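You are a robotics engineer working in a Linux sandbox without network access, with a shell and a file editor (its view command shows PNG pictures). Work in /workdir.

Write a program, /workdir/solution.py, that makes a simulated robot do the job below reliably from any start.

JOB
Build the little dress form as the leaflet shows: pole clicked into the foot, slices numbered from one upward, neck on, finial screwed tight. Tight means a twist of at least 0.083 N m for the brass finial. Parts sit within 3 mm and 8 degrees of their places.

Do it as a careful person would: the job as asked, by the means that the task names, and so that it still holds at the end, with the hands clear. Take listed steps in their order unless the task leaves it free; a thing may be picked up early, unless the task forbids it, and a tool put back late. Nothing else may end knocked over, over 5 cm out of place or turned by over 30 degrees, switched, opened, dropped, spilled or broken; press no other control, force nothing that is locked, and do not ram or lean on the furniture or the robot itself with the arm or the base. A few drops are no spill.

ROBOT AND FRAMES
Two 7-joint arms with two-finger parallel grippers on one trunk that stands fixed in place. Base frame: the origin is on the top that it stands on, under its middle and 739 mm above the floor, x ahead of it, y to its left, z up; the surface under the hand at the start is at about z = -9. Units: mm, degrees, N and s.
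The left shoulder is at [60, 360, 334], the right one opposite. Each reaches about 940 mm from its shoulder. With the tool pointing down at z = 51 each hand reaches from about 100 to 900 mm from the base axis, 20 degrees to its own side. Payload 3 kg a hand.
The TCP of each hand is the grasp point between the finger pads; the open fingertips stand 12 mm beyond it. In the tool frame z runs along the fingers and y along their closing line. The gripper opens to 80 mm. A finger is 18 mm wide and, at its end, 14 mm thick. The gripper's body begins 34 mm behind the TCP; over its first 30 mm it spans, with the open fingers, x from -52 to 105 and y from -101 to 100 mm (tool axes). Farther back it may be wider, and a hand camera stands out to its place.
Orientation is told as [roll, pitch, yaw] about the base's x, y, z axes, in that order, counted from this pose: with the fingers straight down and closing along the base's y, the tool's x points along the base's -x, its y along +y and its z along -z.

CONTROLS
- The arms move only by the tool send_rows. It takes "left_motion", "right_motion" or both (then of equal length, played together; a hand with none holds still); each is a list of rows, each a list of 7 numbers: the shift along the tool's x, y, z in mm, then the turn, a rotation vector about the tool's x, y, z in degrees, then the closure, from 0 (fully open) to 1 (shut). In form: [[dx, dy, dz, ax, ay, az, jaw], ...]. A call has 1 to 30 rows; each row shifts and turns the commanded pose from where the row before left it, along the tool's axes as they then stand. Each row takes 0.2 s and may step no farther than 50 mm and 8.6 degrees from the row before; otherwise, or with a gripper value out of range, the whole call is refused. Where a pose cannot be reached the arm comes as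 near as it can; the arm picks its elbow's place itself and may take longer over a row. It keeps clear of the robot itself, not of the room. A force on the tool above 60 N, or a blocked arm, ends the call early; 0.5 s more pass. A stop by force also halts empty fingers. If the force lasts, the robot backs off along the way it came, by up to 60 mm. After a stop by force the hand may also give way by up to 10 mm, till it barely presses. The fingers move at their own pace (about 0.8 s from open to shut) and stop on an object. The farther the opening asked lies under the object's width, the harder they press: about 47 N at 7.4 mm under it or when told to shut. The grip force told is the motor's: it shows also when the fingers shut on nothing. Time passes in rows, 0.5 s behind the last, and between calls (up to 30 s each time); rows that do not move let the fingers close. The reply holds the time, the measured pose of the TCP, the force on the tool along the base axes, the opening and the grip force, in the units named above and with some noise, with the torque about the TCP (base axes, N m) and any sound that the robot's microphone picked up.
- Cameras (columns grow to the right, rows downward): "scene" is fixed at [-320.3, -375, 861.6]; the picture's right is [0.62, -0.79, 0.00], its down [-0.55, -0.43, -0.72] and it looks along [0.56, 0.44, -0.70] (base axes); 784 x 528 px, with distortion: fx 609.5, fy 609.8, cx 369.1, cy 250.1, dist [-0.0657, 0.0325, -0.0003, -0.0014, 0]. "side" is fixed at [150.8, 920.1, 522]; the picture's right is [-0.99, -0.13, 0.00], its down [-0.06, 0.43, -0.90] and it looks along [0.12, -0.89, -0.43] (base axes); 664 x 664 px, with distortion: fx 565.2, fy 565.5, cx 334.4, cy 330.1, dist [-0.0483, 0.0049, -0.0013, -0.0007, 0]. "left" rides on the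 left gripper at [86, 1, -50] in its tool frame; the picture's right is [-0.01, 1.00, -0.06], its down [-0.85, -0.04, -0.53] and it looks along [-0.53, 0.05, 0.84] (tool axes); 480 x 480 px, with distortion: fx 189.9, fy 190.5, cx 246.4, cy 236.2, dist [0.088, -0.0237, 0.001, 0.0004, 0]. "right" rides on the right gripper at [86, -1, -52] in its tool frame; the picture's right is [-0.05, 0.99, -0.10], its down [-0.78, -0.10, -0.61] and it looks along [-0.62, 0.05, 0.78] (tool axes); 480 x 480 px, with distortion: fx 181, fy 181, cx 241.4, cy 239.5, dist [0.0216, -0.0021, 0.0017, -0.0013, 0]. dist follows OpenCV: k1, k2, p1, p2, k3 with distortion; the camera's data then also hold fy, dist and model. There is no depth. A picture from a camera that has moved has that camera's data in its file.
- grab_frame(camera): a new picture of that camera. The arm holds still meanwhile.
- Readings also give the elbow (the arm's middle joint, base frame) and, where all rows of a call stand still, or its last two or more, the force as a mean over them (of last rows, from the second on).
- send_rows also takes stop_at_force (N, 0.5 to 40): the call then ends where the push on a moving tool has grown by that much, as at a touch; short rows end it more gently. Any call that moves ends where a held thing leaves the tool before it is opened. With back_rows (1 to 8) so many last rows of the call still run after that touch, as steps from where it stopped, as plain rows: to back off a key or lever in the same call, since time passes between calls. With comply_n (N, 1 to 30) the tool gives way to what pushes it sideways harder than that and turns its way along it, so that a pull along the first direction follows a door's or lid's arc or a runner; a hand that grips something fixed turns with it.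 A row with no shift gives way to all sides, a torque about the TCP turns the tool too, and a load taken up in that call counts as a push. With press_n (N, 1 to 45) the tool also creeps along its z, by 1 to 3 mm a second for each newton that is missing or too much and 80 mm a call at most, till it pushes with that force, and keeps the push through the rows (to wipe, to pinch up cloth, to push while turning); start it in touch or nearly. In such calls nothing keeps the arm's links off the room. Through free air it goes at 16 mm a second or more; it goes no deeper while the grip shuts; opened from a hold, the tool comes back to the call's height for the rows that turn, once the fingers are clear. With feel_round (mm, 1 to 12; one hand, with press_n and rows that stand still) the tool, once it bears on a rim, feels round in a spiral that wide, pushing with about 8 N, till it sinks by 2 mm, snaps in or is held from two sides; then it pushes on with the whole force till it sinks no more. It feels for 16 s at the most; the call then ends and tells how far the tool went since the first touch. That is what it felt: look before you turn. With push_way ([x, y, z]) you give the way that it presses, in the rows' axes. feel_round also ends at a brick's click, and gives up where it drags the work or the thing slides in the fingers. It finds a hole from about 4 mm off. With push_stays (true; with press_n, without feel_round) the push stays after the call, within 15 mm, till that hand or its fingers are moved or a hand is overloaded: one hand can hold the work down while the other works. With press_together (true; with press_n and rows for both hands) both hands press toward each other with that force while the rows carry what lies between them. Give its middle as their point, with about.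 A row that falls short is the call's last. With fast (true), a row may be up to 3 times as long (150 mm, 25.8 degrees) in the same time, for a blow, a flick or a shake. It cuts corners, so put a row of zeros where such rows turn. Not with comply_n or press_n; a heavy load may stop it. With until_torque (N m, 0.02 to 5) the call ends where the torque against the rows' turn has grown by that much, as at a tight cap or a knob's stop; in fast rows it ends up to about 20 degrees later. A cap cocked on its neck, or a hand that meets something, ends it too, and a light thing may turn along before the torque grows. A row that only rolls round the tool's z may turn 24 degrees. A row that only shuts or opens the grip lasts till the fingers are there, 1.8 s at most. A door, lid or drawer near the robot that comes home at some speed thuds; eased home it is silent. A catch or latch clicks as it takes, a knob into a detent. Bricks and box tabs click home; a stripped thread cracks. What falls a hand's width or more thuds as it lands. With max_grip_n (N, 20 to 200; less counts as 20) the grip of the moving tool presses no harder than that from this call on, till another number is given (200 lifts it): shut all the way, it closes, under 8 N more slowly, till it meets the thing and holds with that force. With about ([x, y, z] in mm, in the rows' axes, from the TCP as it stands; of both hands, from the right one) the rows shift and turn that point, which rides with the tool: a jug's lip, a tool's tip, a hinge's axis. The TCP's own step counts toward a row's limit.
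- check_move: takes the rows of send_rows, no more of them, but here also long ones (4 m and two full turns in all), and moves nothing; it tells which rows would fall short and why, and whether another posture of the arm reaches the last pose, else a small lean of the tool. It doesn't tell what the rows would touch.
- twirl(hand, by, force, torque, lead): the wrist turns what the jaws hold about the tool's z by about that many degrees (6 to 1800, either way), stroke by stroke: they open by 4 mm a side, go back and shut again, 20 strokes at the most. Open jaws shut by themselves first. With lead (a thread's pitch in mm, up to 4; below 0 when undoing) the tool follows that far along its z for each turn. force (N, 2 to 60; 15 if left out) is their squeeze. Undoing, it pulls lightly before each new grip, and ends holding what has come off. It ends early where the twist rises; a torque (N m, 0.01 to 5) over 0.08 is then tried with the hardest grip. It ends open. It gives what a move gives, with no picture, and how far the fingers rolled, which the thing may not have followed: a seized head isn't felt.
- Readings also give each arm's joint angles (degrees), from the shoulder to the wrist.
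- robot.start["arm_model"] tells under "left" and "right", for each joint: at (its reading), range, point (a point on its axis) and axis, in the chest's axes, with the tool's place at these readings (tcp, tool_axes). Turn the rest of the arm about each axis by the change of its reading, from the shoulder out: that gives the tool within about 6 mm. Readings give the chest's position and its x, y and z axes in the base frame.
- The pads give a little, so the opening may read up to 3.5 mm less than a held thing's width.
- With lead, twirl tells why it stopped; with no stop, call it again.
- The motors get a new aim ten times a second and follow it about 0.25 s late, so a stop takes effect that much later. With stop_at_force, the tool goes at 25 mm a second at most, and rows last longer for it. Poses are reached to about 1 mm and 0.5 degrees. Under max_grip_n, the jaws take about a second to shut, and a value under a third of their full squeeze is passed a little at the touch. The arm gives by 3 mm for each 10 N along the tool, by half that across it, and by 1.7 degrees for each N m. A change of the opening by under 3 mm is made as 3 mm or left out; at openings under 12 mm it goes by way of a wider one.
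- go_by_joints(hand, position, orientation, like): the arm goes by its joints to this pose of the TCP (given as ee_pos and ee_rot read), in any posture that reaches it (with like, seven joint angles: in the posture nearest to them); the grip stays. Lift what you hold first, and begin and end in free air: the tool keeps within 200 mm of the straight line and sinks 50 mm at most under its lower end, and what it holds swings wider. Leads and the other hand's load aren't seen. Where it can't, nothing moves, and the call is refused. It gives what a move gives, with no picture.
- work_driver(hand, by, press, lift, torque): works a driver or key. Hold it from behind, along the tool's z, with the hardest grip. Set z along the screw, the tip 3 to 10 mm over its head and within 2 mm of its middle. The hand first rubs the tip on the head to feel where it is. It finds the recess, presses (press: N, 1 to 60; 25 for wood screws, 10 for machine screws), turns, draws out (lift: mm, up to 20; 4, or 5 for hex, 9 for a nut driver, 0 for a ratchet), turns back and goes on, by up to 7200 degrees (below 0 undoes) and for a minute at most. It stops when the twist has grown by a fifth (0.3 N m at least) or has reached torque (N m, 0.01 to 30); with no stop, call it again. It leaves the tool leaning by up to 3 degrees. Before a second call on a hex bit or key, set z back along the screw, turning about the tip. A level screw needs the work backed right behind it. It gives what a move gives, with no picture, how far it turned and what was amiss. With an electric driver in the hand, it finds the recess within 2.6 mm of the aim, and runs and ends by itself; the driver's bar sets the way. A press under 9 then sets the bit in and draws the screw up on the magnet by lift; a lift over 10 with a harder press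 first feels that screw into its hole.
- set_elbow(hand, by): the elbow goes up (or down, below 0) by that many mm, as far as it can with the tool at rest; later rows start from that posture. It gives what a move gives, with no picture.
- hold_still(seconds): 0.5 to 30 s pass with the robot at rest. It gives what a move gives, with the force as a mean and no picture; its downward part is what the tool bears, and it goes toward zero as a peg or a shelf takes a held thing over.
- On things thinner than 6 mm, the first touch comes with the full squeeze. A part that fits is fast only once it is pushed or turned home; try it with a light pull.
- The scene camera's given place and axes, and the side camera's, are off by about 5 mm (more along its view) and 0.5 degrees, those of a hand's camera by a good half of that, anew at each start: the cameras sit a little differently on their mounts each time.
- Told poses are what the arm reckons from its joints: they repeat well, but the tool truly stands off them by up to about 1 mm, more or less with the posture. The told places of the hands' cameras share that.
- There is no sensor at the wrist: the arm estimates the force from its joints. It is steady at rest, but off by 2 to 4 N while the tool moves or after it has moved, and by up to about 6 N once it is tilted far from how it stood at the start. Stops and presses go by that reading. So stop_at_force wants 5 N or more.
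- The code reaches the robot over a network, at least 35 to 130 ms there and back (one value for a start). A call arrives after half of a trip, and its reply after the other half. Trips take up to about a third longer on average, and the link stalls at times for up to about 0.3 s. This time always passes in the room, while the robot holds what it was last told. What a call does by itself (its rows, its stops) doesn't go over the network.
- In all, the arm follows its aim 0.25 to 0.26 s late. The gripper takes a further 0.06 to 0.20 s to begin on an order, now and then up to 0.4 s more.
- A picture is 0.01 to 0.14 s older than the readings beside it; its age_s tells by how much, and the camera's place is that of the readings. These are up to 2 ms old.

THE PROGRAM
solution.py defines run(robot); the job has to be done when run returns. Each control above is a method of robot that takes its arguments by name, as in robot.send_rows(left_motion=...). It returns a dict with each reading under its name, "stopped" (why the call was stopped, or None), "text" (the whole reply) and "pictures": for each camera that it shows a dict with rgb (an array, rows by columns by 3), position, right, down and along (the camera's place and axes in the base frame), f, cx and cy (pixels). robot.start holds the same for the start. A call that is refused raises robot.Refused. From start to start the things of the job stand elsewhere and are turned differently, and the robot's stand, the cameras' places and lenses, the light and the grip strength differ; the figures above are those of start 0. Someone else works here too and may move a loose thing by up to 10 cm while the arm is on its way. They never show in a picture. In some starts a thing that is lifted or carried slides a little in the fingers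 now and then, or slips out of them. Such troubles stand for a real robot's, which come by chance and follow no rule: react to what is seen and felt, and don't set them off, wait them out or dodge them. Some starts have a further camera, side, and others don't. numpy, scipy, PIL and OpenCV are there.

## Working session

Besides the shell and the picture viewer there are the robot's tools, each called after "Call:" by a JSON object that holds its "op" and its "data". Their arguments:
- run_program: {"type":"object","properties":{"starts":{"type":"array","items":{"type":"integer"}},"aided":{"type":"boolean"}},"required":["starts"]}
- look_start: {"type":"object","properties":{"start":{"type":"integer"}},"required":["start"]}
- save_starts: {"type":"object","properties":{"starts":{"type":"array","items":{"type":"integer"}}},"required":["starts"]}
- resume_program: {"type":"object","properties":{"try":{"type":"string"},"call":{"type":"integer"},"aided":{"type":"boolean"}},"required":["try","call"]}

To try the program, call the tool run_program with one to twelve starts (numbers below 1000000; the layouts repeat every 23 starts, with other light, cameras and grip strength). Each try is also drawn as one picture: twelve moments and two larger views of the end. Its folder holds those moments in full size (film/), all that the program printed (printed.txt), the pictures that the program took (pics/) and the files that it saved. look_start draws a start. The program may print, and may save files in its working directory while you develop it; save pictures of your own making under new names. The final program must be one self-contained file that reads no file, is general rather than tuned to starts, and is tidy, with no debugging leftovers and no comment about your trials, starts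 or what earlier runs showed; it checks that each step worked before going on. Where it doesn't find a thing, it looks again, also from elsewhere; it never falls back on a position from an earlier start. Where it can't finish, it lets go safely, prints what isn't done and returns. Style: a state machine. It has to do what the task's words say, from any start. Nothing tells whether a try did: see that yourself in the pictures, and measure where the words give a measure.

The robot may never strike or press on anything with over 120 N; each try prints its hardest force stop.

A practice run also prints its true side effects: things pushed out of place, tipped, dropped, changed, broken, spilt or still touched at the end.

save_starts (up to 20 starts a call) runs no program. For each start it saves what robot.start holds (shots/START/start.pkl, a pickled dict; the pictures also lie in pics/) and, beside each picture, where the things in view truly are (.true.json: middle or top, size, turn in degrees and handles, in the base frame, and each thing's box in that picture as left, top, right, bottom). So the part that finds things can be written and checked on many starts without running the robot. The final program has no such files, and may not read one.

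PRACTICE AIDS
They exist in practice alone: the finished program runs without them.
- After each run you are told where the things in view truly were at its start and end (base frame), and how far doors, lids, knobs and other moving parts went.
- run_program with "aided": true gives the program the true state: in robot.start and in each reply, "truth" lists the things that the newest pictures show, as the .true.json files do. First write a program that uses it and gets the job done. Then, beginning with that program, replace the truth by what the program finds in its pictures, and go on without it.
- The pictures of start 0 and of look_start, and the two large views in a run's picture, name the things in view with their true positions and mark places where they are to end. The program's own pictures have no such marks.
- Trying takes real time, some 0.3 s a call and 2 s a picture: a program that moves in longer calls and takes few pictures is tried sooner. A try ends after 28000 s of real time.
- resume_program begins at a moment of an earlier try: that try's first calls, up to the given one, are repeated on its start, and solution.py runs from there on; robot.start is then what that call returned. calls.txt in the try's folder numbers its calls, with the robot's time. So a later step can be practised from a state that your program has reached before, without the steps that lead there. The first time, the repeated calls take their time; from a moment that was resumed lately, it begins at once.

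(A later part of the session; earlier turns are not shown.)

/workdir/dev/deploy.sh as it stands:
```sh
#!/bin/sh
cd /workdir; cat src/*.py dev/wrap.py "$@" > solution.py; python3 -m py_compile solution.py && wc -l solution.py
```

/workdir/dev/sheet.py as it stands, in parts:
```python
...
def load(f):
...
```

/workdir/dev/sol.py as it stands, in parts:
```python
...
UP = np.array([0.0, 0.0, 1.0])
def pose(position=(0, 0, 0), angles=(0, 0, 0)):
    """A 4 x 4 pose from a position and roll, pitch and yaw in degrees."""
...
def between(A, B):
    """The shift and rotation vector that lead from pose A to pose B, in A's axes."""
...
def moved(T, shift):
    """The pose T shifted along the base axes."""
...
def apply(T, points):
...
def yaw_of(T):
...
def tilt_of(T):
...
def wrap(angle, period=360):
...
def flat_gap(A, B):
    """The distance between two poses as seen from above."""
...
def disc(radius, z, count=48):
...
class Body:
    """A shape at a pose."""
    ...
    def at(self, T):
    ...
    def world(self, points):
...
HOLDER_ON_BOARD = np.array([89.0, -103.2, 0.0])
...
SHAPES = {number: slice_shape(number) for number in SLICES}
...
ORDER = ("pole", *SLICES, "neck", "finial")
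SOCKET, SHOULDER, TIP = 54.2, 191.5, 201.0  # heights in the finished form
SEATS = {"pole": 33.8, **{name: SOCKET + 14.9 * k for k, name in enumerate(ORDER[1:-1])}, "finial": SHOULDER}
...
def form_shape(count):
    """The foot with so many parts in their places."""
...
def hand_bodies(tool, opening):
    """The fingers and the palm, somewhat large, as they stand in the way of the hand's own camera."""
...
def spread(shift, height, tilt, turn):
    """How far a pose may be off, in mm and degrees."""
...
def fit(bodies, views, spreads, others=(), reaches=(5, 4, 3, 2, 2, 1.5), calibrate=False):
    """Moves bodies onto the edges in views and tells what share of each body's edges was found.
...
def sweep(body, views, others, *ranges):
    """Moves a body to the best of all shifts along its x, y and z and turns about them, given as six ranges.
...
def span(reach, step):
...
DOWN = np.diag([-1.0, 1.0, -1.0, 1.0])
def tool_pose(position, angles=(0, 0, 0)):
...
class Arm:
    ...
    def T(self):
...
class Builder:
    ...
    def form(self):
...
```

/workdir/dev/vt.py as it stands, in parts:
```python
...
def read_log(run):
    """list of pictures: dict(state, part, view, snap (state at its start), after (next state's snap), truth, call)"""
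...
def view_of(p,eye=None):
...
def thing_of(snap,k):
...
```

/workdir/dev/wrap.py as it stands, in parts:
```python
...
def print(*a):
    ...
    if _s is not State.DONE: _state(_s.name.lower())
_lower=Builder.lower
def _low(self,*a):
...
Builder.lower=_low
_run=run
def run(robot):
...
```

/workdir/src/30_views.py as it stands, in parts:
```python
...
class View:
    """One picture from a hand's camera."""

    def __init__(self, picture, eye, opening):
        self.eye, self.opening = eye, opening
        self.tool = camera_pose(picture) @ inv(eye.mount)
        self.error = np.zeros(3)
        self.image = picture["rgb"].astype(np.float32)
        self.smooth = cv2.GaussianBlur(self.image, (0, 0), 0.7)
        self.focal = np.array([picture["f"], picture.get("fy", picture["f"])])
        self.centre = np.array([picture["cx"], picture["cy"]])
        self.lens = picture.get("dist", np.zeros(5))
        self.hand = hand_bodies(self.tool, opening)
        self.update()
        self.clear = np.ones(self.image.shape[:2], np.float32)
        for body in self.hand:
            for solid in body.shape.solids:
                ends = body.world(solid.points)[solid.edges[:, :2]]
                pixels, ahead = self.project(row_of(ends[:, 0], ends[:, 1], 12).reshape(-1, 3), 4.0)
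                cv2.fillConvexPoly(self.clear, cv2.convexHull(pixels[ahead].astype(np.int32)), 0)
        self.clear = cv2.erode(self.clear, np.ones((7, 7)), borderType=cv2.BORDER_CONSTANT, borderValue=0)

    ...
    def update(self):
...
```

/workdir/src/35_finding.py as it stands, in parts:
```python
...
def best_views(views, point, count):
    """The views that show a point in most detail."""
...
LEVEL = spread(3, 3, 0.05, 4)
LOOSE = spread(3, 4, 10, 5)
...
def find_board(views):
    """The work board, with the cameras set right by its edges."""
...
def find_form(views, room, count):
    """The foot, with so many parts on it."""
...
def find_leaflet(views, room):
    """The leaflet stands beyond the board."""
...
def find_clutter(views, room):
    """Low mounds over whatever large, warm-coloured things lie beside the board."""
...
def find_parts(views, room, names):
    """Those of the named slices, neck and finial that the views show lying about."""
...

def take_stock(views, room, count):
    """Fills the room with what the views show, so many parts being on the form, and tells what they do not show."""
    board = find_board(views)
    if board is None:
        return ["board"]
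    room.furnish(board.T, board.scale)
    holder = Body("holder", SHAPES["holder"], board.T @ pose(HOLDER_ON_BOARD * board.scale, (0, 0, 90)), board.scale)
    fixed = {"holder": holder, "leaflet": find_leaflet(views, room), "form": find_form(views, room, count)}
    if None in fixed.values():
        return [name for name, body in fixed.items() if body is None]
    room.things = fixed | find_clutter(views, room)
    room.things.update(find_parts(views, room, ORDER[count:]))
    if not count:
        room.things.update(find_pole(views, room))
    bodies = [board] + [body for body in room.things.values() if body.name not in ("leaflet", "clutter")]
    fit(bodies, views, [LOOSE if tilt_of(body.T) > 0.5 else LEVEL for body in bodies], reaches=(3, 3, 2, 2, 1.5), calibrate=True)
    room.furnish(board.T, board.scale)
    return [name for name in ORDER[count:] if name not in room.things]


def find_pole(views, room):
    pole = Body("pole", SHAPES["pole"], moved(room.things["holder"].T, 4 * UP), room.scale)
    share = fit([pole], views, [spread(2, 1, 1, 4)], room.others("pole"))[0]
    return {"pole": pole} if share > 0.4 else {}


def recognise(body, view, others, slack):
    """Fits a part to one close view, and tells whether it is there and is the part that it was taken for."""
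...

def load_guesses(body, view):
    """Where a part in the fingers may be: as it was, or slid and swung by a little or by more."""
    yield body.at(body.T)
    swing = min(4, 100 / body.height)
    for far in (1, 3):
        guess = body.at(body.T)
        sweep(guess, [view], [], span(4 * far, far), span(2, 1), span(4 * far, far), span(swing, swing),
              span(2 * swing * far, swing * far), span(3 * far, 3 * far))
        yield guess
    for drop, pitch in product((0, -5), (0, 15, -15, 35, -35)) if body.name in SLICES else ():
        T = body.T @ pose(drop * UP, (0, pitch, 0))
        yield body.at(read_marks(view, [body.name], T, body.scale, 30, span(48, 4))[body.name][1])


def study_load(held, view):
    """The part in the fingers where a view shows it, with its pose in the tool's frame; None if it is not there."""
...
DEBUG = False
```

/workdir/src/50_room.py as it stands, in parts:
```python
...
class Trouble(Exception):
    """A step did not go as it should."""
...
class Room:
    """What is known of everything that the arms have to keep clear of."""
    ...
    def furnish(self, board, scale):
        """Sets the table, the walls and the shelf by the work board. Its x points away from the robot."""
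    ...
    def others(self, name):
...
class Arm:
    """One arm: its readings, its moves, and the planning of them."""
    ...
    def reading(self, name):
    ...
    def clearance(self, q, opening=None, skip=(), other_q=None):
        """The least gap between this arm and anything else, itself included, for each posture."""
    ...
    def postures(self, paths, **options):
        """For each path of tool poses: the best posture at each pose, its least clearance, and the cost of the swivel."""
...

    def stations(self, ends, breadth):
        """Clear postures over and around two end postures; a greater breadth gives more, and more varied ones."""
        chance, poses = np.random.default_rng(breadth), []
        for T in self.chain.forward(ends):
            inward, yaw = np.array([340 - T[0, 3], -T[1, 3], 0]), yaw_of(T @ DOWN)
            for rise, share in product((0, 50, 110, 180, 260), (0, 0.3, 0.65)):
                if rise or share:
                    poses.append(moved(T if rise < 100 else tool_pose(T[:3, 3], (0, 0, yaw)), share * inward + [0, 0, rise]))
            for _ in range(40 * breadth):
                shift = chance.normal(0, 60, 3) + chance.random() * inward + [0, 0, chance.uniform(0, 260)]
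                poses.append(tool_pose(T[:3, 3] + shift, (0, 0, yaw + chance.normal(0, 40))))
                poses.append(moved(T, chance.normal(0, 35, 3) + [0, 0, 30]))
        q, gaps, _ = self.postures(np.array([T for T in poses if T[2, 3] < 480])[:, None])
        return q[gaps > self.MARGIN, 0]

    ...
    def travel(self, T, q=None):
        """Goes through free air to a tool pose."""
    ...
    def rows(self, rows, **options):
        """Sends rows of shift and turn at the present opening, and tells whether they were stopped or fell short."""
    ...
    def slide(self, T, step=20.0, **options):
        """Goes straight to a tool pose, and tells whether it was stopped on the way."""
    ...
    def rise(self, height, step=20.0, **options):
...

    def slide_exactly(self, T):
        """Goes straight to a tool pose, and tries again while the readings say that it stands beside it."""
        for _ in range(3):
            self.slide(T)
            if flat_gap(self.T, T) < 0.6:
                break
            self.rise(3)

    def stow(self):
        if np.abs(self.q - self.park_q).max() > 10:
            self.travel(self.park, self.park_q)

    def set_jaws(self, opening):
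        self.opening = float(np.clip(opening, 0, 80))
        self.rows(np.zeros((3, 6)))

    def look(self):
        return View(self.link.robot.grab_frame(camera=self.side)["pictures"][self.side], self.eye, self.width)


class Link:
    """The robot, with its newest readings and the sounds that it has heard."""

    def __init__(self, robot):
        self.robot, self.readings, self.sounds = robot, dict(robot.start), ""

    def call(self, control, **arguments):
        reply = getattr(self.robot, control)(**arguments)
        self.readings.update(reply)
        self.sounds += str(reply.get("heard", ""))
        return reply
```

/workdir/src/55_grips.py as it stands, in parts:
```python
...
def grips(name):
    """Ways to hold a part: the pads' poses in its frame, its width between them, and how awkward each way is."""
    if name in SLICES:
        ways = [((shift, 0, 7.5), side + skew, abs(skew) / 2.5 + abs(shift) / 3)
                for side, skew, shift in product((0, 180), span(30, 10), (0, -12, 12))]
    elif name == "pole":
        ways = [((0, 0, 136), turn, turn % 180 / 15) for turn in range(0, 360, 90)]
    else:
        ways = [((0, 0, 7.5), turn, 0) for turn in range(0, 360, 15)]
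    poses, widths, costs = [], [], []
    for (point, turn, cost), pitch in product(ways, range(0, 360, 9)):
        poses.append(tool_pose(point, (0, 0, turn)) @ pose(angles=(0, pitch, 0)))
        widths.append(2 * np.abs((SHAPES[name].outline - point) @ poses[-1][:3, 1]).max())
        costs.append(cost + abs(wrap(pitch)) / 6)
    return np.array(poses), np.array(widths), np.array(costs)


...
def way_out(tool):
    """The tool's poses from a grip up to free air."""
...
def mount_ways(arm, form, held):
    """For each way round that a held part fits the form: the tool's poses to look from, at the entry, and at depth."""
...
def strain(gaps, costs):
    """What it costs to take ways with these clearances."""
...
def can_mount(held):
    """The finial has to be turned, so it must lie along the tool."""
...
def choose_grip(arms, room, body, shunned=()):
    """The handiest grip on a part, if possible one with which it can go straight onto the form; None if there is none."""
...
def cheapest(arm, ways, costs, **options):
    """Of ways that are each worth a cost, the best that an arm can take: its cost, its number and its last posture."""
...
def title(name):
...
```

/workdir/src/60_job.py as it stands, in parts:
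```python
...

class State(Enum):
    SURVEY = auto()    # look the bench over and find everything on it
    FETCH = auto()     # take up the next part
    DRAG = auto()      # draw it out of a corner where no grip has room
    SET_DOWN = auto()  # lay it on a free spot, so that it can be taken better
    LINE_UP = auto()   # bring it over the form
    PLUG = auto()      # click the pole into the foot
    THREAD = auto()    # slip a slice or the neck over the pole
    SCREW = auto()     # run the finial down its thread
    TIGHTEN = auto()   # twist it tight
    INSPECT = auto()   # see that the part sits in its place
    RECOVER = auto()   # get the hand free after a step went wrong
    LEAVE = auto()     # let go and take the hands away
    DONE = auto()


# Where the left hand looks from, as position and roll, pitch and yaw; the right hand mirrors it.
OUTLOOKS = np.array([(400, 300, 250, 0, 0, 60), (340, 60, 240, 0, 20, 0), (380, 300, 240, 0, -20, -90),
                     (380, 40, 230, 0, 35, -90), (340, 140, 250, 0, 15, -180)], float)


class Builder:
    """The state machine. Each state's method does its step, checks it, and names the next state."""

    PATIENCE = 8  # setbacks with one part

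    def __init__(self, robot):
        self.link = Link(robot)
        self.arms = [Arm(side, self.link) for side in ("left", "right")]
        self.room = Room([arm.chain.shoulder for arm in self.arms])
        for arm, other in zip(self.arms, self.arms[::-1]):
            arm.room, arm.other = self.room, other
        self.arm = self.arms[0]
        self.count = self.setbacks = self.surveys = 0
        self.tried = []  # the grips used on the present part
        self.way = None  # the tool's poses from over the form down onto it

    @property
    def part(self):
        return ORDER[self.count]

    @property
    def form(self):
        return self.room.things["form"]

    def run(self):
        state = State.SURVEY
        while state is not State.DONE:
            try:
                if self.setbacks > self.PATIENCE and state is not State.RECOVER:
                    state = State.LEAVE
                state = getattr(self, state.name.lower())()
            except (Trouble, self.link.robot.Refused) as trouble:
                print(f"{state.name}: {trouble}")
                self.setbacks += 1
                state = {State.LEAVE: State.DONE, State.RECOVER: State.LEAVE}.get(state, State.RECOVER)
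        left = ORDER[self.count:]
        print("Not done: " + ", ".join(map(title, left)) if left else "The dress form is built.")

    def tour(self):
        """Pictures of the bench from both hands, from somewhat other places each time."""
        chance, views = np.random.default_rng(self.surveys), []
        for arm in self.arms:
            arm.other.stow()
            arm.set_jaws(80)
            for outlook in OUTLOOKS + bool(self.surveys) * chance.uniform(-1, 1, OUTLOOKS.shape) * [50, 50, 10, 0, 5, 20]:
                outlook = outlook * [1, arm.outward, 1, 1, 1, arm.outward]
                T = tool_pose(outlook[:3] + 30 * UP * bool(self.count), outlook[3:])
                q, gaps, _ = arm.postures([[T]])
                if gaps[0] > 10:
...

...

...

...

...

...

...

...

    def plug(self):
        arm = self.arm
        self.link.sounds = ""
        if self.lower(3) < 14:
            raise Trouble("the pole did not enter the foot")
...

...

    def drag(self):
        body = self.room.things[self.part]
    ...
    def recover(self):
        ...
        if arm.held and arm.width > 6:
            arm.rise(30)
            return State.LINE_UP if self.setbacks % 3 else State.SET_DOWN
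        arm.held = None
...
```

```bash
cd /workdir && ./py <<'E'
f=open('/workdir/runs/020_start0/log.pkl','rb'); n=301
while True:
    try: name,kw,r=pickle.load(f)
    except Exception: break
    if name in('start','state'): continue
    n+=1
    if name=='send_rows' and (394<=n<=404 or 441<=n<=452):
        m=kw['right_motion']; s='right'
        print(n,len(m),np.sum(m,0)[:6].round(1).tolist(),round(m[-1][6],2),r[s+'_ee_pos'],r[s+'_ee_rot'],r[s+'_wrist_force'],r[s+'_wrist_torque'],r[s+'_width'],r[s+'_finger_force'],r['clock'],r[s+'_joint angles'])
E
```

```text
395 3 [0.0, 0.0, 0.0, 0.0, 0.0, 0.0] 1.0 [291.8, -11.9, 203.8] [-0.1, 0.1, -148.5] [-1.6, -0.7, 0.1] [0.12, -0.15, -0.01] 25.2 46.7 576.6 [71.3, -10.4, -15.5, 151.5, -4.3, 38.5, -152.1]
396 1 [-0.0, 0.0, 3.0, 0.0, -0.0, 0.0] 1.0 [291.9, -11.6, 203.7] [-0.1, 0.0, -148.5] [-2.4, -2.4, 6.8] [0.05, -0.08, -0.03] 25.2 46.7 577.4 [71.3, -10.3, -15.5, 151.4, -4.2, 38.5, -152.1]
397 30 [0.0, 0.0, 0.0, 0.0, 0.0, 240.0] 1.0 [293.2, -12.1, 203.0] [-0.1, 0.0, -28.5] [-0.1, -0.8, 6.3] [-0.24, -0.15, -0.12] 24.8 46.9 583.9 [48.5, -9.9, 7.9, 151.3, 2.2, 38.6, 83.0]
398 1 [-0.0, -0.0, -2.6, 0.0, 0.0, 0.0] 1.0 [292.6, -12.0, 203.1] [-0.1, -0.1, -28.5] [1.1, -0.9, 0.3] [-0.16, -0.18, -0.14] 24.8 47.3 584.7 [48.5, -10.0, 8.0, 151.4, 2.0, 38.5, 83.3]
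399 3 [0.0, 0.0, 0.0, 0.0, 0.0, 0.0] 0.54 [292.3, -12.0, 204.1] [0.0, -0.2, -28.5] [0.1, 1.4, 1.3] [-0.05, -0.1, -0.08] 36.8 0.0 586.1 [48.5, -10.1, 8.1, 151.4, 2.0, 38.7, 83.4]
400 12 [0.0, 0.0, 0.0, 0.0, 0.0, -240.0] 0.54 [290.9, -12.1, 203.0] [0.0, -0.1, -148.0] [-0.6, -0.4, 0.2] [0.02, 0.0, 0.0] 37.1 0.2 589.1 [71.7, -10.4, -15.8, 151.5, -4.5, 38.6, -152.3]
401 1 [-0.0, -0.0, -0.4, 0.0, 0.0, 0.0] 0.54 [291.0, -12.1, 203.0] [0.0, -0.1, -148.4] [-0.5, -0.4, 0.3] [0.04, 0.0, 0.02] 37.1 0.1 589.9 [71.6, -10.4, -15.7, 151.5, -4.5, 38.6, -151.9]
403 3 [0.0, 0.0, 0.0, 0.0, 0.0, 0.0] 1.0 [291.0, -12.0, 203.1] [0.0, -0.1, -148.4] [-0.8, 0.4, 0.4] [0.03, 0.0, -0.04] 24.8 46.9 591.5 [71.7, -10.3, -15.7, 151.5, -4.5, 38.7, -151.9]
404 1 [0.0, 0.0, 3.0, -0.0, 0.0, -0.0] 1.0 [291.1, -11.8, 203.0] [0.1, -0.1, -148.4] [-1.5, -0.9, 5.6] [-0.06, 0.0, -0.09] 24.8 47.6 592.3 [71.6, -10.3, -15.7, 151.4, -4.5, 38.7, -151.9]
441 3 [0.0, 0.0, 0.0, 0.0, 0.0, 0.0] 1.0 [291.3, -12.4, 203.3] [0.0, -0.1, -138.1] [0.0, -0.7, 0.8] [-0.02, 0.01, -0.06] 25.5 47.2 650.2 [67.3, -10.2, -11.3, 151.5, -3.0, 38.7, -163.3]
442 1 [0.0, -0.0, 3.0, 0.0, 0.0, 0.0] 1.0 [291.4, -12.3, 203.3] [0.0, -0.1, -138.1] [-1.1, -2.5, 7.8] [-0.06, 0.04, -0.12] 25.5 46.7 650.9 [67.3, -10.1, -11.2, 151.4, -3.0, 38.7, -163.3]
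443 30 [0.0, 0.0, 0.0, 0.0, 0.0, 240.0] 1.0 [292.7, -11.9, 202.6] [0.2, -0.3, -17.9] [3.3, -1.9, 5.3] [-0.03, 0.1, -0.02] 25.2 47.0 661.5 [44.6, -10.1, 12.1, 151.5, 3.0, 38.1, 72.1]
444 1 [0.0, 0.0, -2.2, 0.0, -0.0, 0.0] 1.0 [292.3, -11.9, 202.7] [0.2, -0.4, -17.9] [3.2, -0.6, 1.0] [0.0, 0.06, 0.0] 25.2 47.2 662.3 [44.6, -10.1, 12.1, 151.6, 3.0, 38.1, 72.1]
445 3 [0.0, 0.0, 0.0, 0.0, 0.0, 0.0] 0.53 [291.6, -12.8, 203.3] [0.2, -0.2, -18.0] [1.6, -3.0, 3.7] [0.06, 0.14, 0.01] 37.1 0.0 663.9 [44.6, -10.4, 12.1, 151.7, 3.2, 38.3, 72.0]
446 12 [0.0, 0.0, 0.0, 0.0, 0.0, -240.0] 0.53 [291.2, -10.9, 204.2] [0.3, 0.2, -137.6] [-2.3, 1.5, 5.0] [-0.11, -0.02, -0.09] 37.1 0.0 666.9 [68.4, -10.2, -12.2, 151.4, -3.9, 38.5, -162.9]
447 1 [-0.0, 0.0, -0.8, 0.0, 0.0, 0.0] 0.53 [290.9, -11.5, 204.4] [0.3, 0.3, -137.6] [-1.5, 1.5, 2.4] [-0.04, 0.08, -0.06] 37.1 0.1 667.7 [68.3, -10.4, -12.1, 151.6, -4.0, 38.5, -162.8]
448 1 [0.0, 0.0, -3.0, 0.0, 0.0, -0.0] 0.53 [291.7, -12.6, 206.1] [0.2, 0.2, -137.7] [-0.2, -0.2, -0.6] [-0.05, 0.0, 0.05] 37.4 0.0 668.5 [68.2, -10.7, -12.2, 151.5, -4.0, 38.9, -162.9]
449 1 [0.0, 0.0, 3.0, -0.0, -0.0, -0.0] 0.53 [291.6, -12.4, 203.0] [0.2, 0.2, -137.7] [-0.5, -0.2, 0.2] [0.03, -0.05, -0.1] 37.4 0.1 669.2 [68.2, -10.3, -12.2, 151.6, -3.9, 38.4, -163.0]
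451 3 [0.0, 0.0, 0.0, 0.0, 0.0, 0.0] 1.0 [291.5, -12.3, 203.1] [0.2, 0.2, -137.7] [-0.9, 0.4, 0.6] [0.05, -0.07, -0.14] 25.5 47.3 671.0 [68.2, -10.3, -12.2, 151.6, -3.9, 38.4, -163.0]
452 1 [0.0, 0.0, 3.0, 0.0, 0.0, -0.0] 1.0 [291.6, -11.9, 203.1] [0.3, 0.1, -137.7] [-1.9, -2.5, 8.1] [-0.06, 0.02, -0.11] 25.5 47.2 671.7 [68.2, -10.2, -12.2, 151.5, -3.9, 38.4, -163.0]
```

```bash
cd /workdir && python3 - <<'E'
import re
p='src/35_finding.py'; s=open(p).read()
s=s.replace('''def load_guesses(body, view):''','''def find_mounted(name, views, form):
    """How far over its place on the form the views show a part; infinite if it is not there."""
    seat = form.T @ pose(SEATS[name] * form.scale * UP)
    body = Body(name, SHAPES[name], seat, form.scale)
    sweep(body, views, [form], [0], [0], range(0, 9, 2), [0], [0], span(3, 3))
    share = fit([body], views, [spread(0.6, 3, 1, 3)], [form], (3.4, 3, 2, 2, 1.5))[0]
    if DEBUG: print("   mounted", name, round(share, 2), between(seat, body.T)[:3])
    return body.T[2, 3] - seat[2, 3] if share > 0.55 else np.inf


def load_guesses(body, view):''')
open(p,'w').write(s)
E
./py <<'E'
sol.DEBUG=True
for run in('019_start0','019_start2'):
    P=read_log(run)
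    for p in P:
        if p['state']=='inspect':
            v=view_of(p); f=thing_of(p['snap'],'form'); c=p['snap']['count']
            find_mounted(p['part'],[v],f)
            if c<10:
                f.shape=form_shape(c+1); print('     absent',end=''); find_mounted(ORDER[c+1],[v],f)
    groups={}
    for p in P:
        if p['state']=='survey': groups.setdefault(id(p['snap']),[]).append(p)
    for g in list(groups.values())[:4]:
        V=[view_of(p) for p in g]; f=thing_of(g[0]['after'],'form'); n=g[0]['part']
        seen=best_views(V,f.world((SEATS[n]+SHAPES[n].height/2)*UP),5); print('  survey',len(seen),end=''); find_mounted(n,seen,f)
E
```

```text
   mounted pole 0.72 [-0.08 -0.28  1.19]
     absent   mounted 1 0.06 [ 0.13 -0.11  9.59]
   mounted 1 0.95 [0.57 0.09 1.41]
     absent   mounted 2 0.42 [ 0.18  0.09 -4.1 ]
   mounted 2 0.88 [-0.91 -0.25  2.02]
     absent   mounted 3 0.39 [-0.8   0.14  1.06]
   mounted 3 0.88 [0.18 0.01 0.59]
     absent   mounted 4 0.27 [-0.1  -0.71 -3.11]
   mounted 4 0.89 [-0.06 -0.22 -0.67]
     absent   mounted 5 0.09 [-0.02  0.2  -0.85]
   mounted 5 0.92 [-0.3  -0.76  0.02]
     absent   mounted 6 0.21 [ 0.38 -0.17  2.09]
   mounted 6 0.85 [ 0.18 -0.08  1.57]
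     absent   mounted 7 0.31 [ 0.29  0.57 -1.07]
   mounted 7 0.79 [-0.76 -0.73  1.1 ]
     absent   mounted 8 0.15 [ 0.05  0.43 -2.14]
   mounted 8 0.73 [ 0.29 -0.04  0.39]
     absent   mounted neck 0.22 [ 0.28 -0.04  4.89]
   mounted neck 0.64 [ 0.11  0.21 -0.8 ]
     absent   mounted finial 0.15 [-0.09 -0.27 -1.11]
   mounted finial 0.16 [ 0.03 -0.25  2.22]
  survey 5   mounted pole 0.12 [ 0.08  0.45 -1.39]
  survey 4   mounted finial 0.7 [-0.37 -0.19  0.55]
  survey 5   mounted finial 0.77 [-0.01 -0.31  0.23]
  survey 4   mounted finial 0.73 [ 0.04 -0.29  0.31]
   mounted pole 0.81 [-0.16 -0.08  1.26]
     absent   mounted 1 0.06 [ 0.21 -0.15  6.77]
   mounted 1 0.96 [-0.86 -0.15  2.04]
     absent   mounted 2 0.45 [-0.27 -0.   -3.9 ]
   mounted 2 0.85 [-0.3  -0.47  0.11]
     absent   mounted 3 0.28 [0.07 0.59 0.56]
   mounted 3 0.76 [-0.28 -0.19  1.57]
     absent   mounted 4 0.18 [-0.02  0.52  9.27]
  survey 5   mounted pole 0.17 [ 0.08 -0.57  3.93]
  survey 5   mounted 3 0.28 [-0.17  0.25  0.41]
  survey 5   mounted 3 0.79 [-0.28 -0.1  -0.17]
  survey 5   mounted 3 0.67 [-0.26 -0.06  0.11]
```

```bash
cd /workdir && ./py <<'E'
for run in('019_start0','019_start2'):
    P=read_log(run)
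    groups={}
    for p in P:
        if p['state']=='survey': groups.setdefault(id(p['snap']),[]).append(p)
    for g in list(groups.values()):
        f=thing_of(g[0]['after'],'form'); t=[p['truth']['foot'] for p in g if 'foot' in p['truth']][0]
        print(run,g[0]['part'],f.T[:3,3],round(yaw_of(f.T),1),t['centre'],t['yaw'])
E
```

```text
019_start0 pole [291.37 -13.07  -2.86] 85.4 [291.0, -13.0, 24.0] -95.0
019_start0 finial [301.72 -14.44  -2.16] 126.6 [302.0, -15.0, 24.0] 126.0
019_start0 finial [301.63 -14.41  -1.85] 126.6 [302.0, -15.0, 24.0] 126.0
019_start0 finial [301.73 -14.36  -2.42] 126.3 [302.0, -15.0, 24.0] 126.0
019_start0 finial [301.52 -14.24  -2.1 ] 126.2 [302.0, -15.0, 24.0] 126.0
019_start0 finial [301.61 -14.5   -1.86] 126.4 [302.0, -15.0, 24.0] 126.0
019_start0 finial [301.83 -14.39  -2.36] 126.5 [302.0, -15.0, 24.0] 126.0
019_start2 pole [395.65 -51.42  -0.49] -0.6 [395.0, -51.0, 26.0] -1.0
019_start2 3 [395.53 -51.53  -0.17] -1.9 [396.0, -51.0, 26.0] -1.0
019_start2 3 [395.59 -51.51   0.23] 0.4 [396.0, -51.0, 26.0] -1.0
019_start2 3 [395.83 -51.47   0.16] 0.3 [396.0, -51.0, 26.0] -1.0
019_start2 3 [395.55 -51.49   0.14] 0.2 [396.0, -51.0, 26.0] -1.0
019_start2 3 [395.7  -51.49   0.1 ] -0.1 [396.0, -51.0, 26.0] -1.0
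019_start2 3 [395.54 -51.58   0.3 ] 0.1 [396.0, -51.0, 26.0] -1.0
019_start2 3 [395.56 -51.56   0.4 ] -0.4 [396.0, -51.0, 26.0] -1.0
019_start2 3 [395.66 -51.65  -0.35] 0.5 [396.0, -51.0, 26.0] -1.0
```

```bash
cd /workdir && python3 - <<'E'
def sub(p,a,b):
    s=open(p).read(); assert s.count(a)==1,(p,a,s.count(a)); open(p,'w').write(s.replace(a,b))
def cut(p,a,b,new):
    s=open(p).read(); i=s.index(a); j=s.index(b,i); open(p,'w').write(s[:i]+new+s[j:])
sub('src/30_views.py','def __init__(self, picture, eye, opening):','def __init__(self, picture, eye, opening, load=None):')
sub('src/30_views.py','''    """One picture from a hand's camera."""''','''    """One picture from a hand's camera. What the hand covers is left out, and so is what a given load covers."""''')
sub('src/30_views.py','self.hand = hand_bodies(self.tool, opening)','self.hand = hand_bodies(self.tool, opening) + ([load.at(self.tool @ load.T)] if load else [])')
cut('src/50_room.py','    def slide_exactly(self, T):','class Link:','''    def slide_exactly(self, T):
        """Goes straight to a tool pose, and tries again while the readings put the tool or its load beside it."""
        point = self.held.T if self.held else np.eye(4)
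        self.slide(T)
        for _ in range(2):
            if flat_gap(self.T @ point, T @ point) > 0.6:
                self.rise(3)
                self.slide(T)

    def roll(self, angle, step, axis=DOWN, **options):
        """Turns clockwise about the z of a pose in the tool's frame, and tells whether that was stopped."""
        shift, turn = np.split(between(np.eye(4), axis @ pose(angles=(0, 0, -np.sign(angle) * step)) @ inv(axis)), 2)
        return self.rows([np.r_[shift, np.degrees(turn)]] * int(abs(angle) / step), **options)

    def stow(self):
        if np.abs(self.q - self.park_q).max() > 10:
            self.travel(self.park, self.park_q)

    def set_jaws(self, opening, squeeze=200):
        self.opening = float(np.clip(opening, 0, 80))
        self.rows(np.zeros((3, 6)), max_grip_n=squeeze)

    def look(self, load=None):
        return View(self.link.robot.grab_frame(camera=self.side)["pictures"][self.side], self.eye, self.width, load)


''')
sub('src/50_room.py','''    def stations(self, ends, breadth):''','''    def roll_room(self, way):
        """By how many degrees the tool can roll where it stands, clockwise (way 1) or back (way -1)."""
        chain, turns = self.chain, np.arange(10, 300, 10)
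        q = self.q + np.outer(way * turns, np.eye(7)[6]) * np.sign(chain.axes[6] @ chain.tool[:3, 2])
        free = (np.minimum(q - chain.low, chain.high - q)[:, 6] > 20) & (self.clearance(q, 50, ["form"]) > 5)
        return 10 * np.append(free, False).argmin()

    def stations(self, ends, breadth):''')
sub('src/55_grips.py','costs.append(cost + abs(wrap(pitch)) / 6)','costs.append(cost + max(wrap(pitch) / 6, -wrap(pitch) / 2.5))')
cut('src/60_job.py','class State(Enum):','# Where the left','''class State(Enum):
    SURVEY = auto()    # look the bench over and find everything on it
    FETCH = auto()     # take up the next part
    DRAG = auto()      # draw it out of a corner where no grip has room
    SET_DOWN = auto()  # lay it on a free spot, so that it can be taken better
    LINE_UP = auto()   # bring it over the form
    LOWER = auto()     # put it into the foot, over the pole or onto the stud
    REGRIP = auto()    # take a new hold of the pole or the finial where it stands on the form
    CLICK = auto()     # push the pole home
    SCREW = auto()     # run the finial down its thread by one stroke
    TIGHTEN = auto()   # twist it on, and feel whether it is tight
    INSPECT = auto()   # let go, and see that the part sits in its place
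    RECOVER = auto()   # get the hand free after a step went wrong
    LEAVE = auto()     # let go and take the hands away
    DONE = auto()


FASTENING = {"pole": State.CLICK, "finial": State.SCREW}

''')
cut('src/60_job.py','class Builder:','    def drag(self):','''class Builder:
    """The state machine. Each state's method does its step, checks it, and names the next state."""

    PATIENCE = 8  # setbacks with one part
    TIGHT = 0.16  # N m; the 0.083 that are asked, and as much as the arm's feel may be off

    def __init__(self, robot):
        self.link = Link(robot)
        self.arms = [Arm(side, self.link) for side in ("left", "right")]
        self.room = Room([arm.chain.shoulder for arm in self.arms])
        for arm, other in zip(self.arms, self.arms[::-1]):
            arm.room, arm.other = self.room, other
        self.arm = self.arms[0]
        self.count = self.setbacks = self.surveys = self.strokes = 0
        self.tried = []        # the grips used on the present part
        self.fastened = set()  # the parts that were felt to be fast
        self.way = None        # the tool's poses from over the form down onto it
        self.axis = DOWN       # the finial's pose in the tool's frame while it is turned

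    @property
    def part(self):
        return ORDER[self.count]

    @property
    def form(self):
        return self.room.things["form"]

    def run(self, state=State.SURVEY):
        while state is not State.DONE:
            try:
                if self.setbacks > self.PATIENCE and state is not State.RECOVER:
                    state = State.LEAVE
                state = getattr(self, state.name.lower())()
            except (Trouble, self.link.robot.Refused) as trouble:
                print(f"{state.name}: {trouble}")
                self.setbacks += 1
                state = {State.LEAVE: State.DONE, State.RECOVER: State.LEAVE}.get(state, State.RECOVER)
        left = ORDER[self.count:]
        print("Not done: " + ", ".join(map(title, left)) if left else "The dress form is built.")

    def next_part(self):
        self.count, self.setbacks, self.tried = self.count + 1, 0, []
        self.form.shape = form_shape(self.count)
        return State.FETCH if self.count < len(ORDER) else State.LEAVE

    def tour(self):
        """Pictures of the bench from both hands, from somewhat other places each time."""
        chance, views = np.random.default_rng(self.surveys), []
        for arm in (self.arm, self.arm.other):
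            arm.other.stow()
            if not arm.held:
                arm.set_jaws(80)
            for outlook in OUTLOOKS + bool(self.surveys) * chance.uniform(-1, 1, OUTLOOKS.shape) * [50, 50, 10, 0, 5, 20]:
                outlook = outlook * [1, arm.outward, 1, 1, 1, arm.outward]
                T = tool_pose(outlook[:3] + 30 * UP * bool(self.count), outlook[3:])
                q, gaps, _ = arm.postures([[T]])
                if gaps[0] > 10:
                    arm.travel(T, q[0, 0])
                    views.append(arm.look(arm.held))
        self.surveys += 1
        return views

    def survey(self):
        if not self.surveys:
            for arm in self.arms:
                arm.rise(max(0, 380 - arm.aim[2, 3]))
        views = self.tour()
        take_stock(views, self.room, self.count)
        if self.arm.held:
            self.room.things.pop(self.part, None)
            return State.LINE_UP
        if self.part in self.room.things:
            return State.FETCH
        height = find_mounted(self.part, best_views(views, self.form.world(SEATS[self.part] * UP), 5), self.form)
        if height < 12 and self.part in FASTENING.keys() - self.fastened:
            return State.REGRIP
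        if height > 3:
            raise Trouble(f"{title(self.part)} is neither in its place nor to be seen on the bench")
        return self.next_part()

    def fetch(self):
        body = self.room.things.get(self.part)
        if body is None:
            return State.SURVEY
        grip = choose_grip(self.arms, self.room, body, self.tried)
        if grip is None:
            return State.DRAG
        self.arm = arm = grip.arm
        arm.other.stow()
        arm.set_jaws(grip.opening)
        arm.travel(way_out(grip.tool(body))[-1], grip.q)
        if not recognise(body, arm.look(), self.room.others(body.name), spread(2, 0.3, 0.5, 3)):
            raise Trouble(f"{title(body.name)} is not where it was")
        down, lifted, free = way_out(grip.tool(body))
        arm.slide(lifted)
        if arm.slide(down, 5, stop_at_force=7):
            self.tried.append(grip)
            if arm.T[2, 3] > down[2, 3] + 4:
                raise Trouble(f"the fingers met something on the way to {title(body.name)}")
            arm.rise(1.5)
        arm.set_jaws(0)
        if arm.width < 6:
            raise Trouble(f"the fingers missed {title(body.name)}")
        self.tried.append(grip)
        arm.held = self.room.things.pop(body.name).at(inv(arm.T) @ body.T)
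        if arm.slide(lifted, 10) or arm.slide(free):
            raise Trouble(f"{title(body.name)} did not come up")
        self.check_load()
        return State.LINE_UP

    def check_load(self):
        """Sees how the part lies in the fingers, and gives the view."""
        view = self.arm.look()
        held = study_load(self.arm.held, view) if self.arm.width > 6 else None
        if held is None:
            raise Trouble(f"{title(self.part)} is not in the fingers as it should be")
        self.arm.held = held
        return view

    def line_up(self):
        arm = self.arm
        arm.other.stow()
        ways = mount_ways(arm, self.form, arm.held)
        q, gaps, costs = arm.postures(ways, opening=min(80, arm.width + 14))
        costs = strain(gaps, costs) + np.abs(q[:, 0] - arm.q).max(1) / 100
        if np.isinf(costs.min()) or not can_mount(arm.held):
            return State.SET_DOWN
        k = costs.argmin()
        arm.travel(ways[k][0], q[k, 0])
        view = self.check_load()
        if not study_form(self.form, self.count, view, [arm.held.at(view.tool @ arm.held.T), *self.room.others("form")]):
            self.setbacks += 1
            return State.SURVEY
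        self.way = mount_ways(arm, self.form, arm.held)[k]
        if arm.slide(moved(self.way[1], 12 * UP)):
            raise Trouble(f"{title(self.part)} did not get over the form")
        return State.LOWER

    def lower(self):
        """Where the part comes down on a rim, it is lifted a little and tried at spots round about."""
        arm, (_, entry, deep), depth = self.arm, self.way, -1
        rim, inside, beyond = {"pole": (0, 14, 3), "finial": (0, 1, 3)}.get(self.part, (TIP - SHOULDER, 20, 0))
        ring = apply(pose(angles=(0, 0, 30 * self.setbacks)), disc(0.8 + 0.6 * (self.setbacks % 2), 0, 5))
        for shift in np.vstack([np.zeros((2, 3)), ring]):
            arm.slide_exactly(moved(entry, shift + (3 - depth) * UP))
            arm.slide(moved(deep, shift - beyond * UP), 3, stop_at_force=7)
            depth = entry[2, 3] - arm.T[2, 3]
            if DEBUG: print("   lowered %.1f" % depth, shift[:2], "off", (arm.T @ arm.held.T - entry @ arm.held.T)[:2, 3])
            if arm.width < 6 or depth < rim - 4:
                break
            if depth > inside:
                self.axis = arm.held.T
                return FASTENING.get(self.part, State.INSPECT)
            arm.rise(3)
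        raise Trouble(f"{title(self.part)} did not go onto the form")

    def regrip(self):
        arm, name = self.arm, self.part
        point = self.form.world((SHOULDER + (14.5 if name == "finial" else -15)) * UP)
        if norm(arm.T[:3, 3] - point) < 20:
            arm.roll(-arm.roll_room(-1), 20)
        else:
            ways = [[tool_pose(point + rise * UP, (0, 0, yaw)) for rise in (0, 50)] for yaw in range(0, 360, 30)]
            arm.other.stow()
            _, k, q = cheapest(arm, ways, np.zeros(len(ways)), opening=44)
            if k is None:
                self.arm = arm.other
                raise Trouble(f"no room for the {arm.side} hand over the form")
            arm.set_jaws(44)
            arm.travel(ways[k][1], q)
        tool = tool_pose(point, (0, 0, yaw_of(arm.aim @ DOWN)))
        if arm.slide(tool, 5, stop_at_force=7):
            raise Trouble(f"the fingers met something on the way to {title(name)}")
        arm.set_jaws(0, 30 if name == "finial" else 200)
        if arm.width < 6:
            raise Trouble(f"the fingers missed {title(name)}")
        self.axis = DOWN
        return FASTENING[name]

    def click(self):
        arm, rest = self.arm, self.arm.aim
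        arm.held = None
        while "snap" not in self.link.sounds and arm.aim[2, 3] > rest[2, 3] - 35:
            missing = 54 - arm.reading("wrist_force")[2]
            if missing < 3 or arm.rise(-min(6, missing / 4), 2):
                break
        pushed = arm.reading("wrist_force")[2]
        arm.slide(moved(rest, (arm.T[2, 3] - rest[2, 3]) * UP), 5)
        if "snap" not in self.link.sounds and pushed < 48:
            raise Trouble("the pole did not click")
        self.fastened.add("pole")
        return State.INSPECT

    def screw(self):
        arm = self.arm
        arm.held = None
        self.strokes += 1
        if not self.strokes % 20:
            raise Trouble("the finial does not get tight")
        arm.rise(-2)
        arm.roll(arm.roll_room(1) - 10, 8, self.axis, until_torque=0.18)
        return State.TIGHTEN

    def tighten(self):
        """The twist that the finial bears is the torque that goes when the fingers open."""
        arm = self.arm
        arm.roll(10, 2, self.axis)
        twist = arm.reading("wrist_torque")[2]
        arm.set_jaws(arm.width + 12)
        twist -= arm.reading("wrist_torque")[2]
        if DEBUG: print("   twist %.2f" % twist, arm.reading("wrist_force"), arm.T[:3, 3], arm.q[6])
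        if twist < self.TIGHT:
            arm.rise(6)
            return State.REGRIP
        self.fastened.add("finial")
        return State.INSPECT

    def inspect(self):
        arm, form = self.arm, self.form
        if not arm.opening:
            arm.set_jaws(arm.width + 14)
        arm.held = None
        arm.rise(form.world((TIP + (50 if self.part == "finial" else 34)) * UP)[2] - arm.aim[2, 3])
        if find_mounted(self.part, [arm.look()], form) > 3:
            raise Trouble(f"{title(self.part)} is not to be seen in its place")
        return self.next_part()

''')
sub('src/60_job.py','''            arm.rise(30)
            return State.LINE_UP''','''            arm.rise(45)
            return State.LINE_UP''')
sub('src/35_finding.py','''def load_guesses(body, view):''','''def study_form(form, count, view, others):
    """Fits the form, with so many parts on it, to a close view, and tells whether it is there. The pole's top counts most."""
    share = fit([form], [view], [spread(2, 0.1, 0.05, 3)], others)[0]
    if count:
        tip = Body("tip", SHAPES["tip"], form.T, form.scale)
        top = [Body(name, SHAPES[name], form.T @ pose((SEATS[name] * form.scale - 1) * UP), form.scale)
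               for name in ORDER[1:count][-1:]]
        tip_share = fit([tip], [view], [spread(1.5, 0.3, 0.02, 3)], top + others, (4, 3, 2, 2, 1.5))[0]
        if DEBUG: print("   form %.2f tip %.2f" % (share, tip_share), between(form.T, tip.T)[:3])
        if tip_share > 0.45:
            form.T = tip.T
    return share > 0.35


def load_guesses(body, view):''')
cut('src/35_finding.py','def take_stock(views, room, count):','def find_pole','''def take_stock(views, room, count):
    """Fills the room with what the views show, so many parts being on the form."""
    board = find_board(views)
    if board is None:
        raise Trouble("the work board is not in sight")
    room.furnish(board.T, board.scale)
    holder = Body("holder", SHAPES["holder"], board.T @ pose(HOLDER_ON_BOARD * board.scale, (0, 0, 90)), board.scale)
    fixed = {"holder": holder, "leaflet": find_leaflet(views, room), "form": find_form(views, room, count)}
    for name, body in fixed.items():
        if body is None:
            raise Trouble(f"the {name} is not in sight")
    room.things = fixed | find_clutter(views, room)
    room.things.update(find_parts(views, room, ORDER[count:]))
    if not count:
        room.things.update(find_pole(views, room))
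    bodies = [board] + [body for body in room.things.values() if body.name not in ("leaflet", "clutter")]
    fit(bodies, views, [LOOSE if tilt_of(body.T) > 0.5 else LEVEL for body in bodies], reaches=(3, 3, 2, 2, 1.5), calibrate=True)
    room.furnish(board.T, board.scale)


''')
s=open('dev/wrap.py').read()
i=s.index('_lower=Builder.lower'); j=s.index('_run=run'); s=s[:i]+s[j:]
open('dev/wrap.py','w').write(s)
open('dev/ed.py','w').write('''def sub(p,a,b):
    s=open(p).read(); assert s.count(a)==1,(p,a,s.count(a)); open(p,'w').write(s.replace(a,b))
def cut(p,a,b,new):
    s=open(p).read(); i=s.index(a); j=s.index(b,i); open(p,'w').write(s[:i]+new+s[j:])
''')
E
grep -n "sounds" src/*.py
```

```text
src/50_room.py:273:    """The robot, with its newest readings and the sounds that it has heard."""
src/50_room.py:276:        self.robot, self.readings, self.sounds = robot, dict(robot.start), ""
src/50_room.py:281:        self.sounds += str(reply.get("heard", ""))
src/60_job.py:209:        while "snap" not in self.link.sounds and arm.aim[2, 3] > rest[2, 3] - 35:
src/60_job.py:215:        if "snap" not in self.link.sounds and pushed < 48:
```

```bash
cd /workdir && python3 - <<'E'
exec(open('dev/ed.py').read())
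J='src/60_job.py'
sub(J,'''        ring = apply(pose(angles''','''        self.link.sounds = ""
        ring = apply(pose(angles''')
sub(J,'''        self.axis = DOWN
        return FASTENING[name]''','''        self.axis = DOWN
        return State.TIGHTEN if self.twists else FASTENING[name]''')
sub(J,'''        """The twist that the finial bears is the torque that goes when the fingers open."""''','''        """The twist on the finial is the torque that goes when the fingers open. It has to be felt twice running."""''')
sub(J,'''        if twist < self.TIGHT:
''','''        self.twists = self.twists + 1 if twist >= self.TIGHT else 0
        if self.twists < 2:
''')
sub(J,'self.surveys = self.strokes = 0','self.surveys = self.strokes = self.twists = 0')
E
dev/deploy.sh
```

```text
1800 solution.py
```

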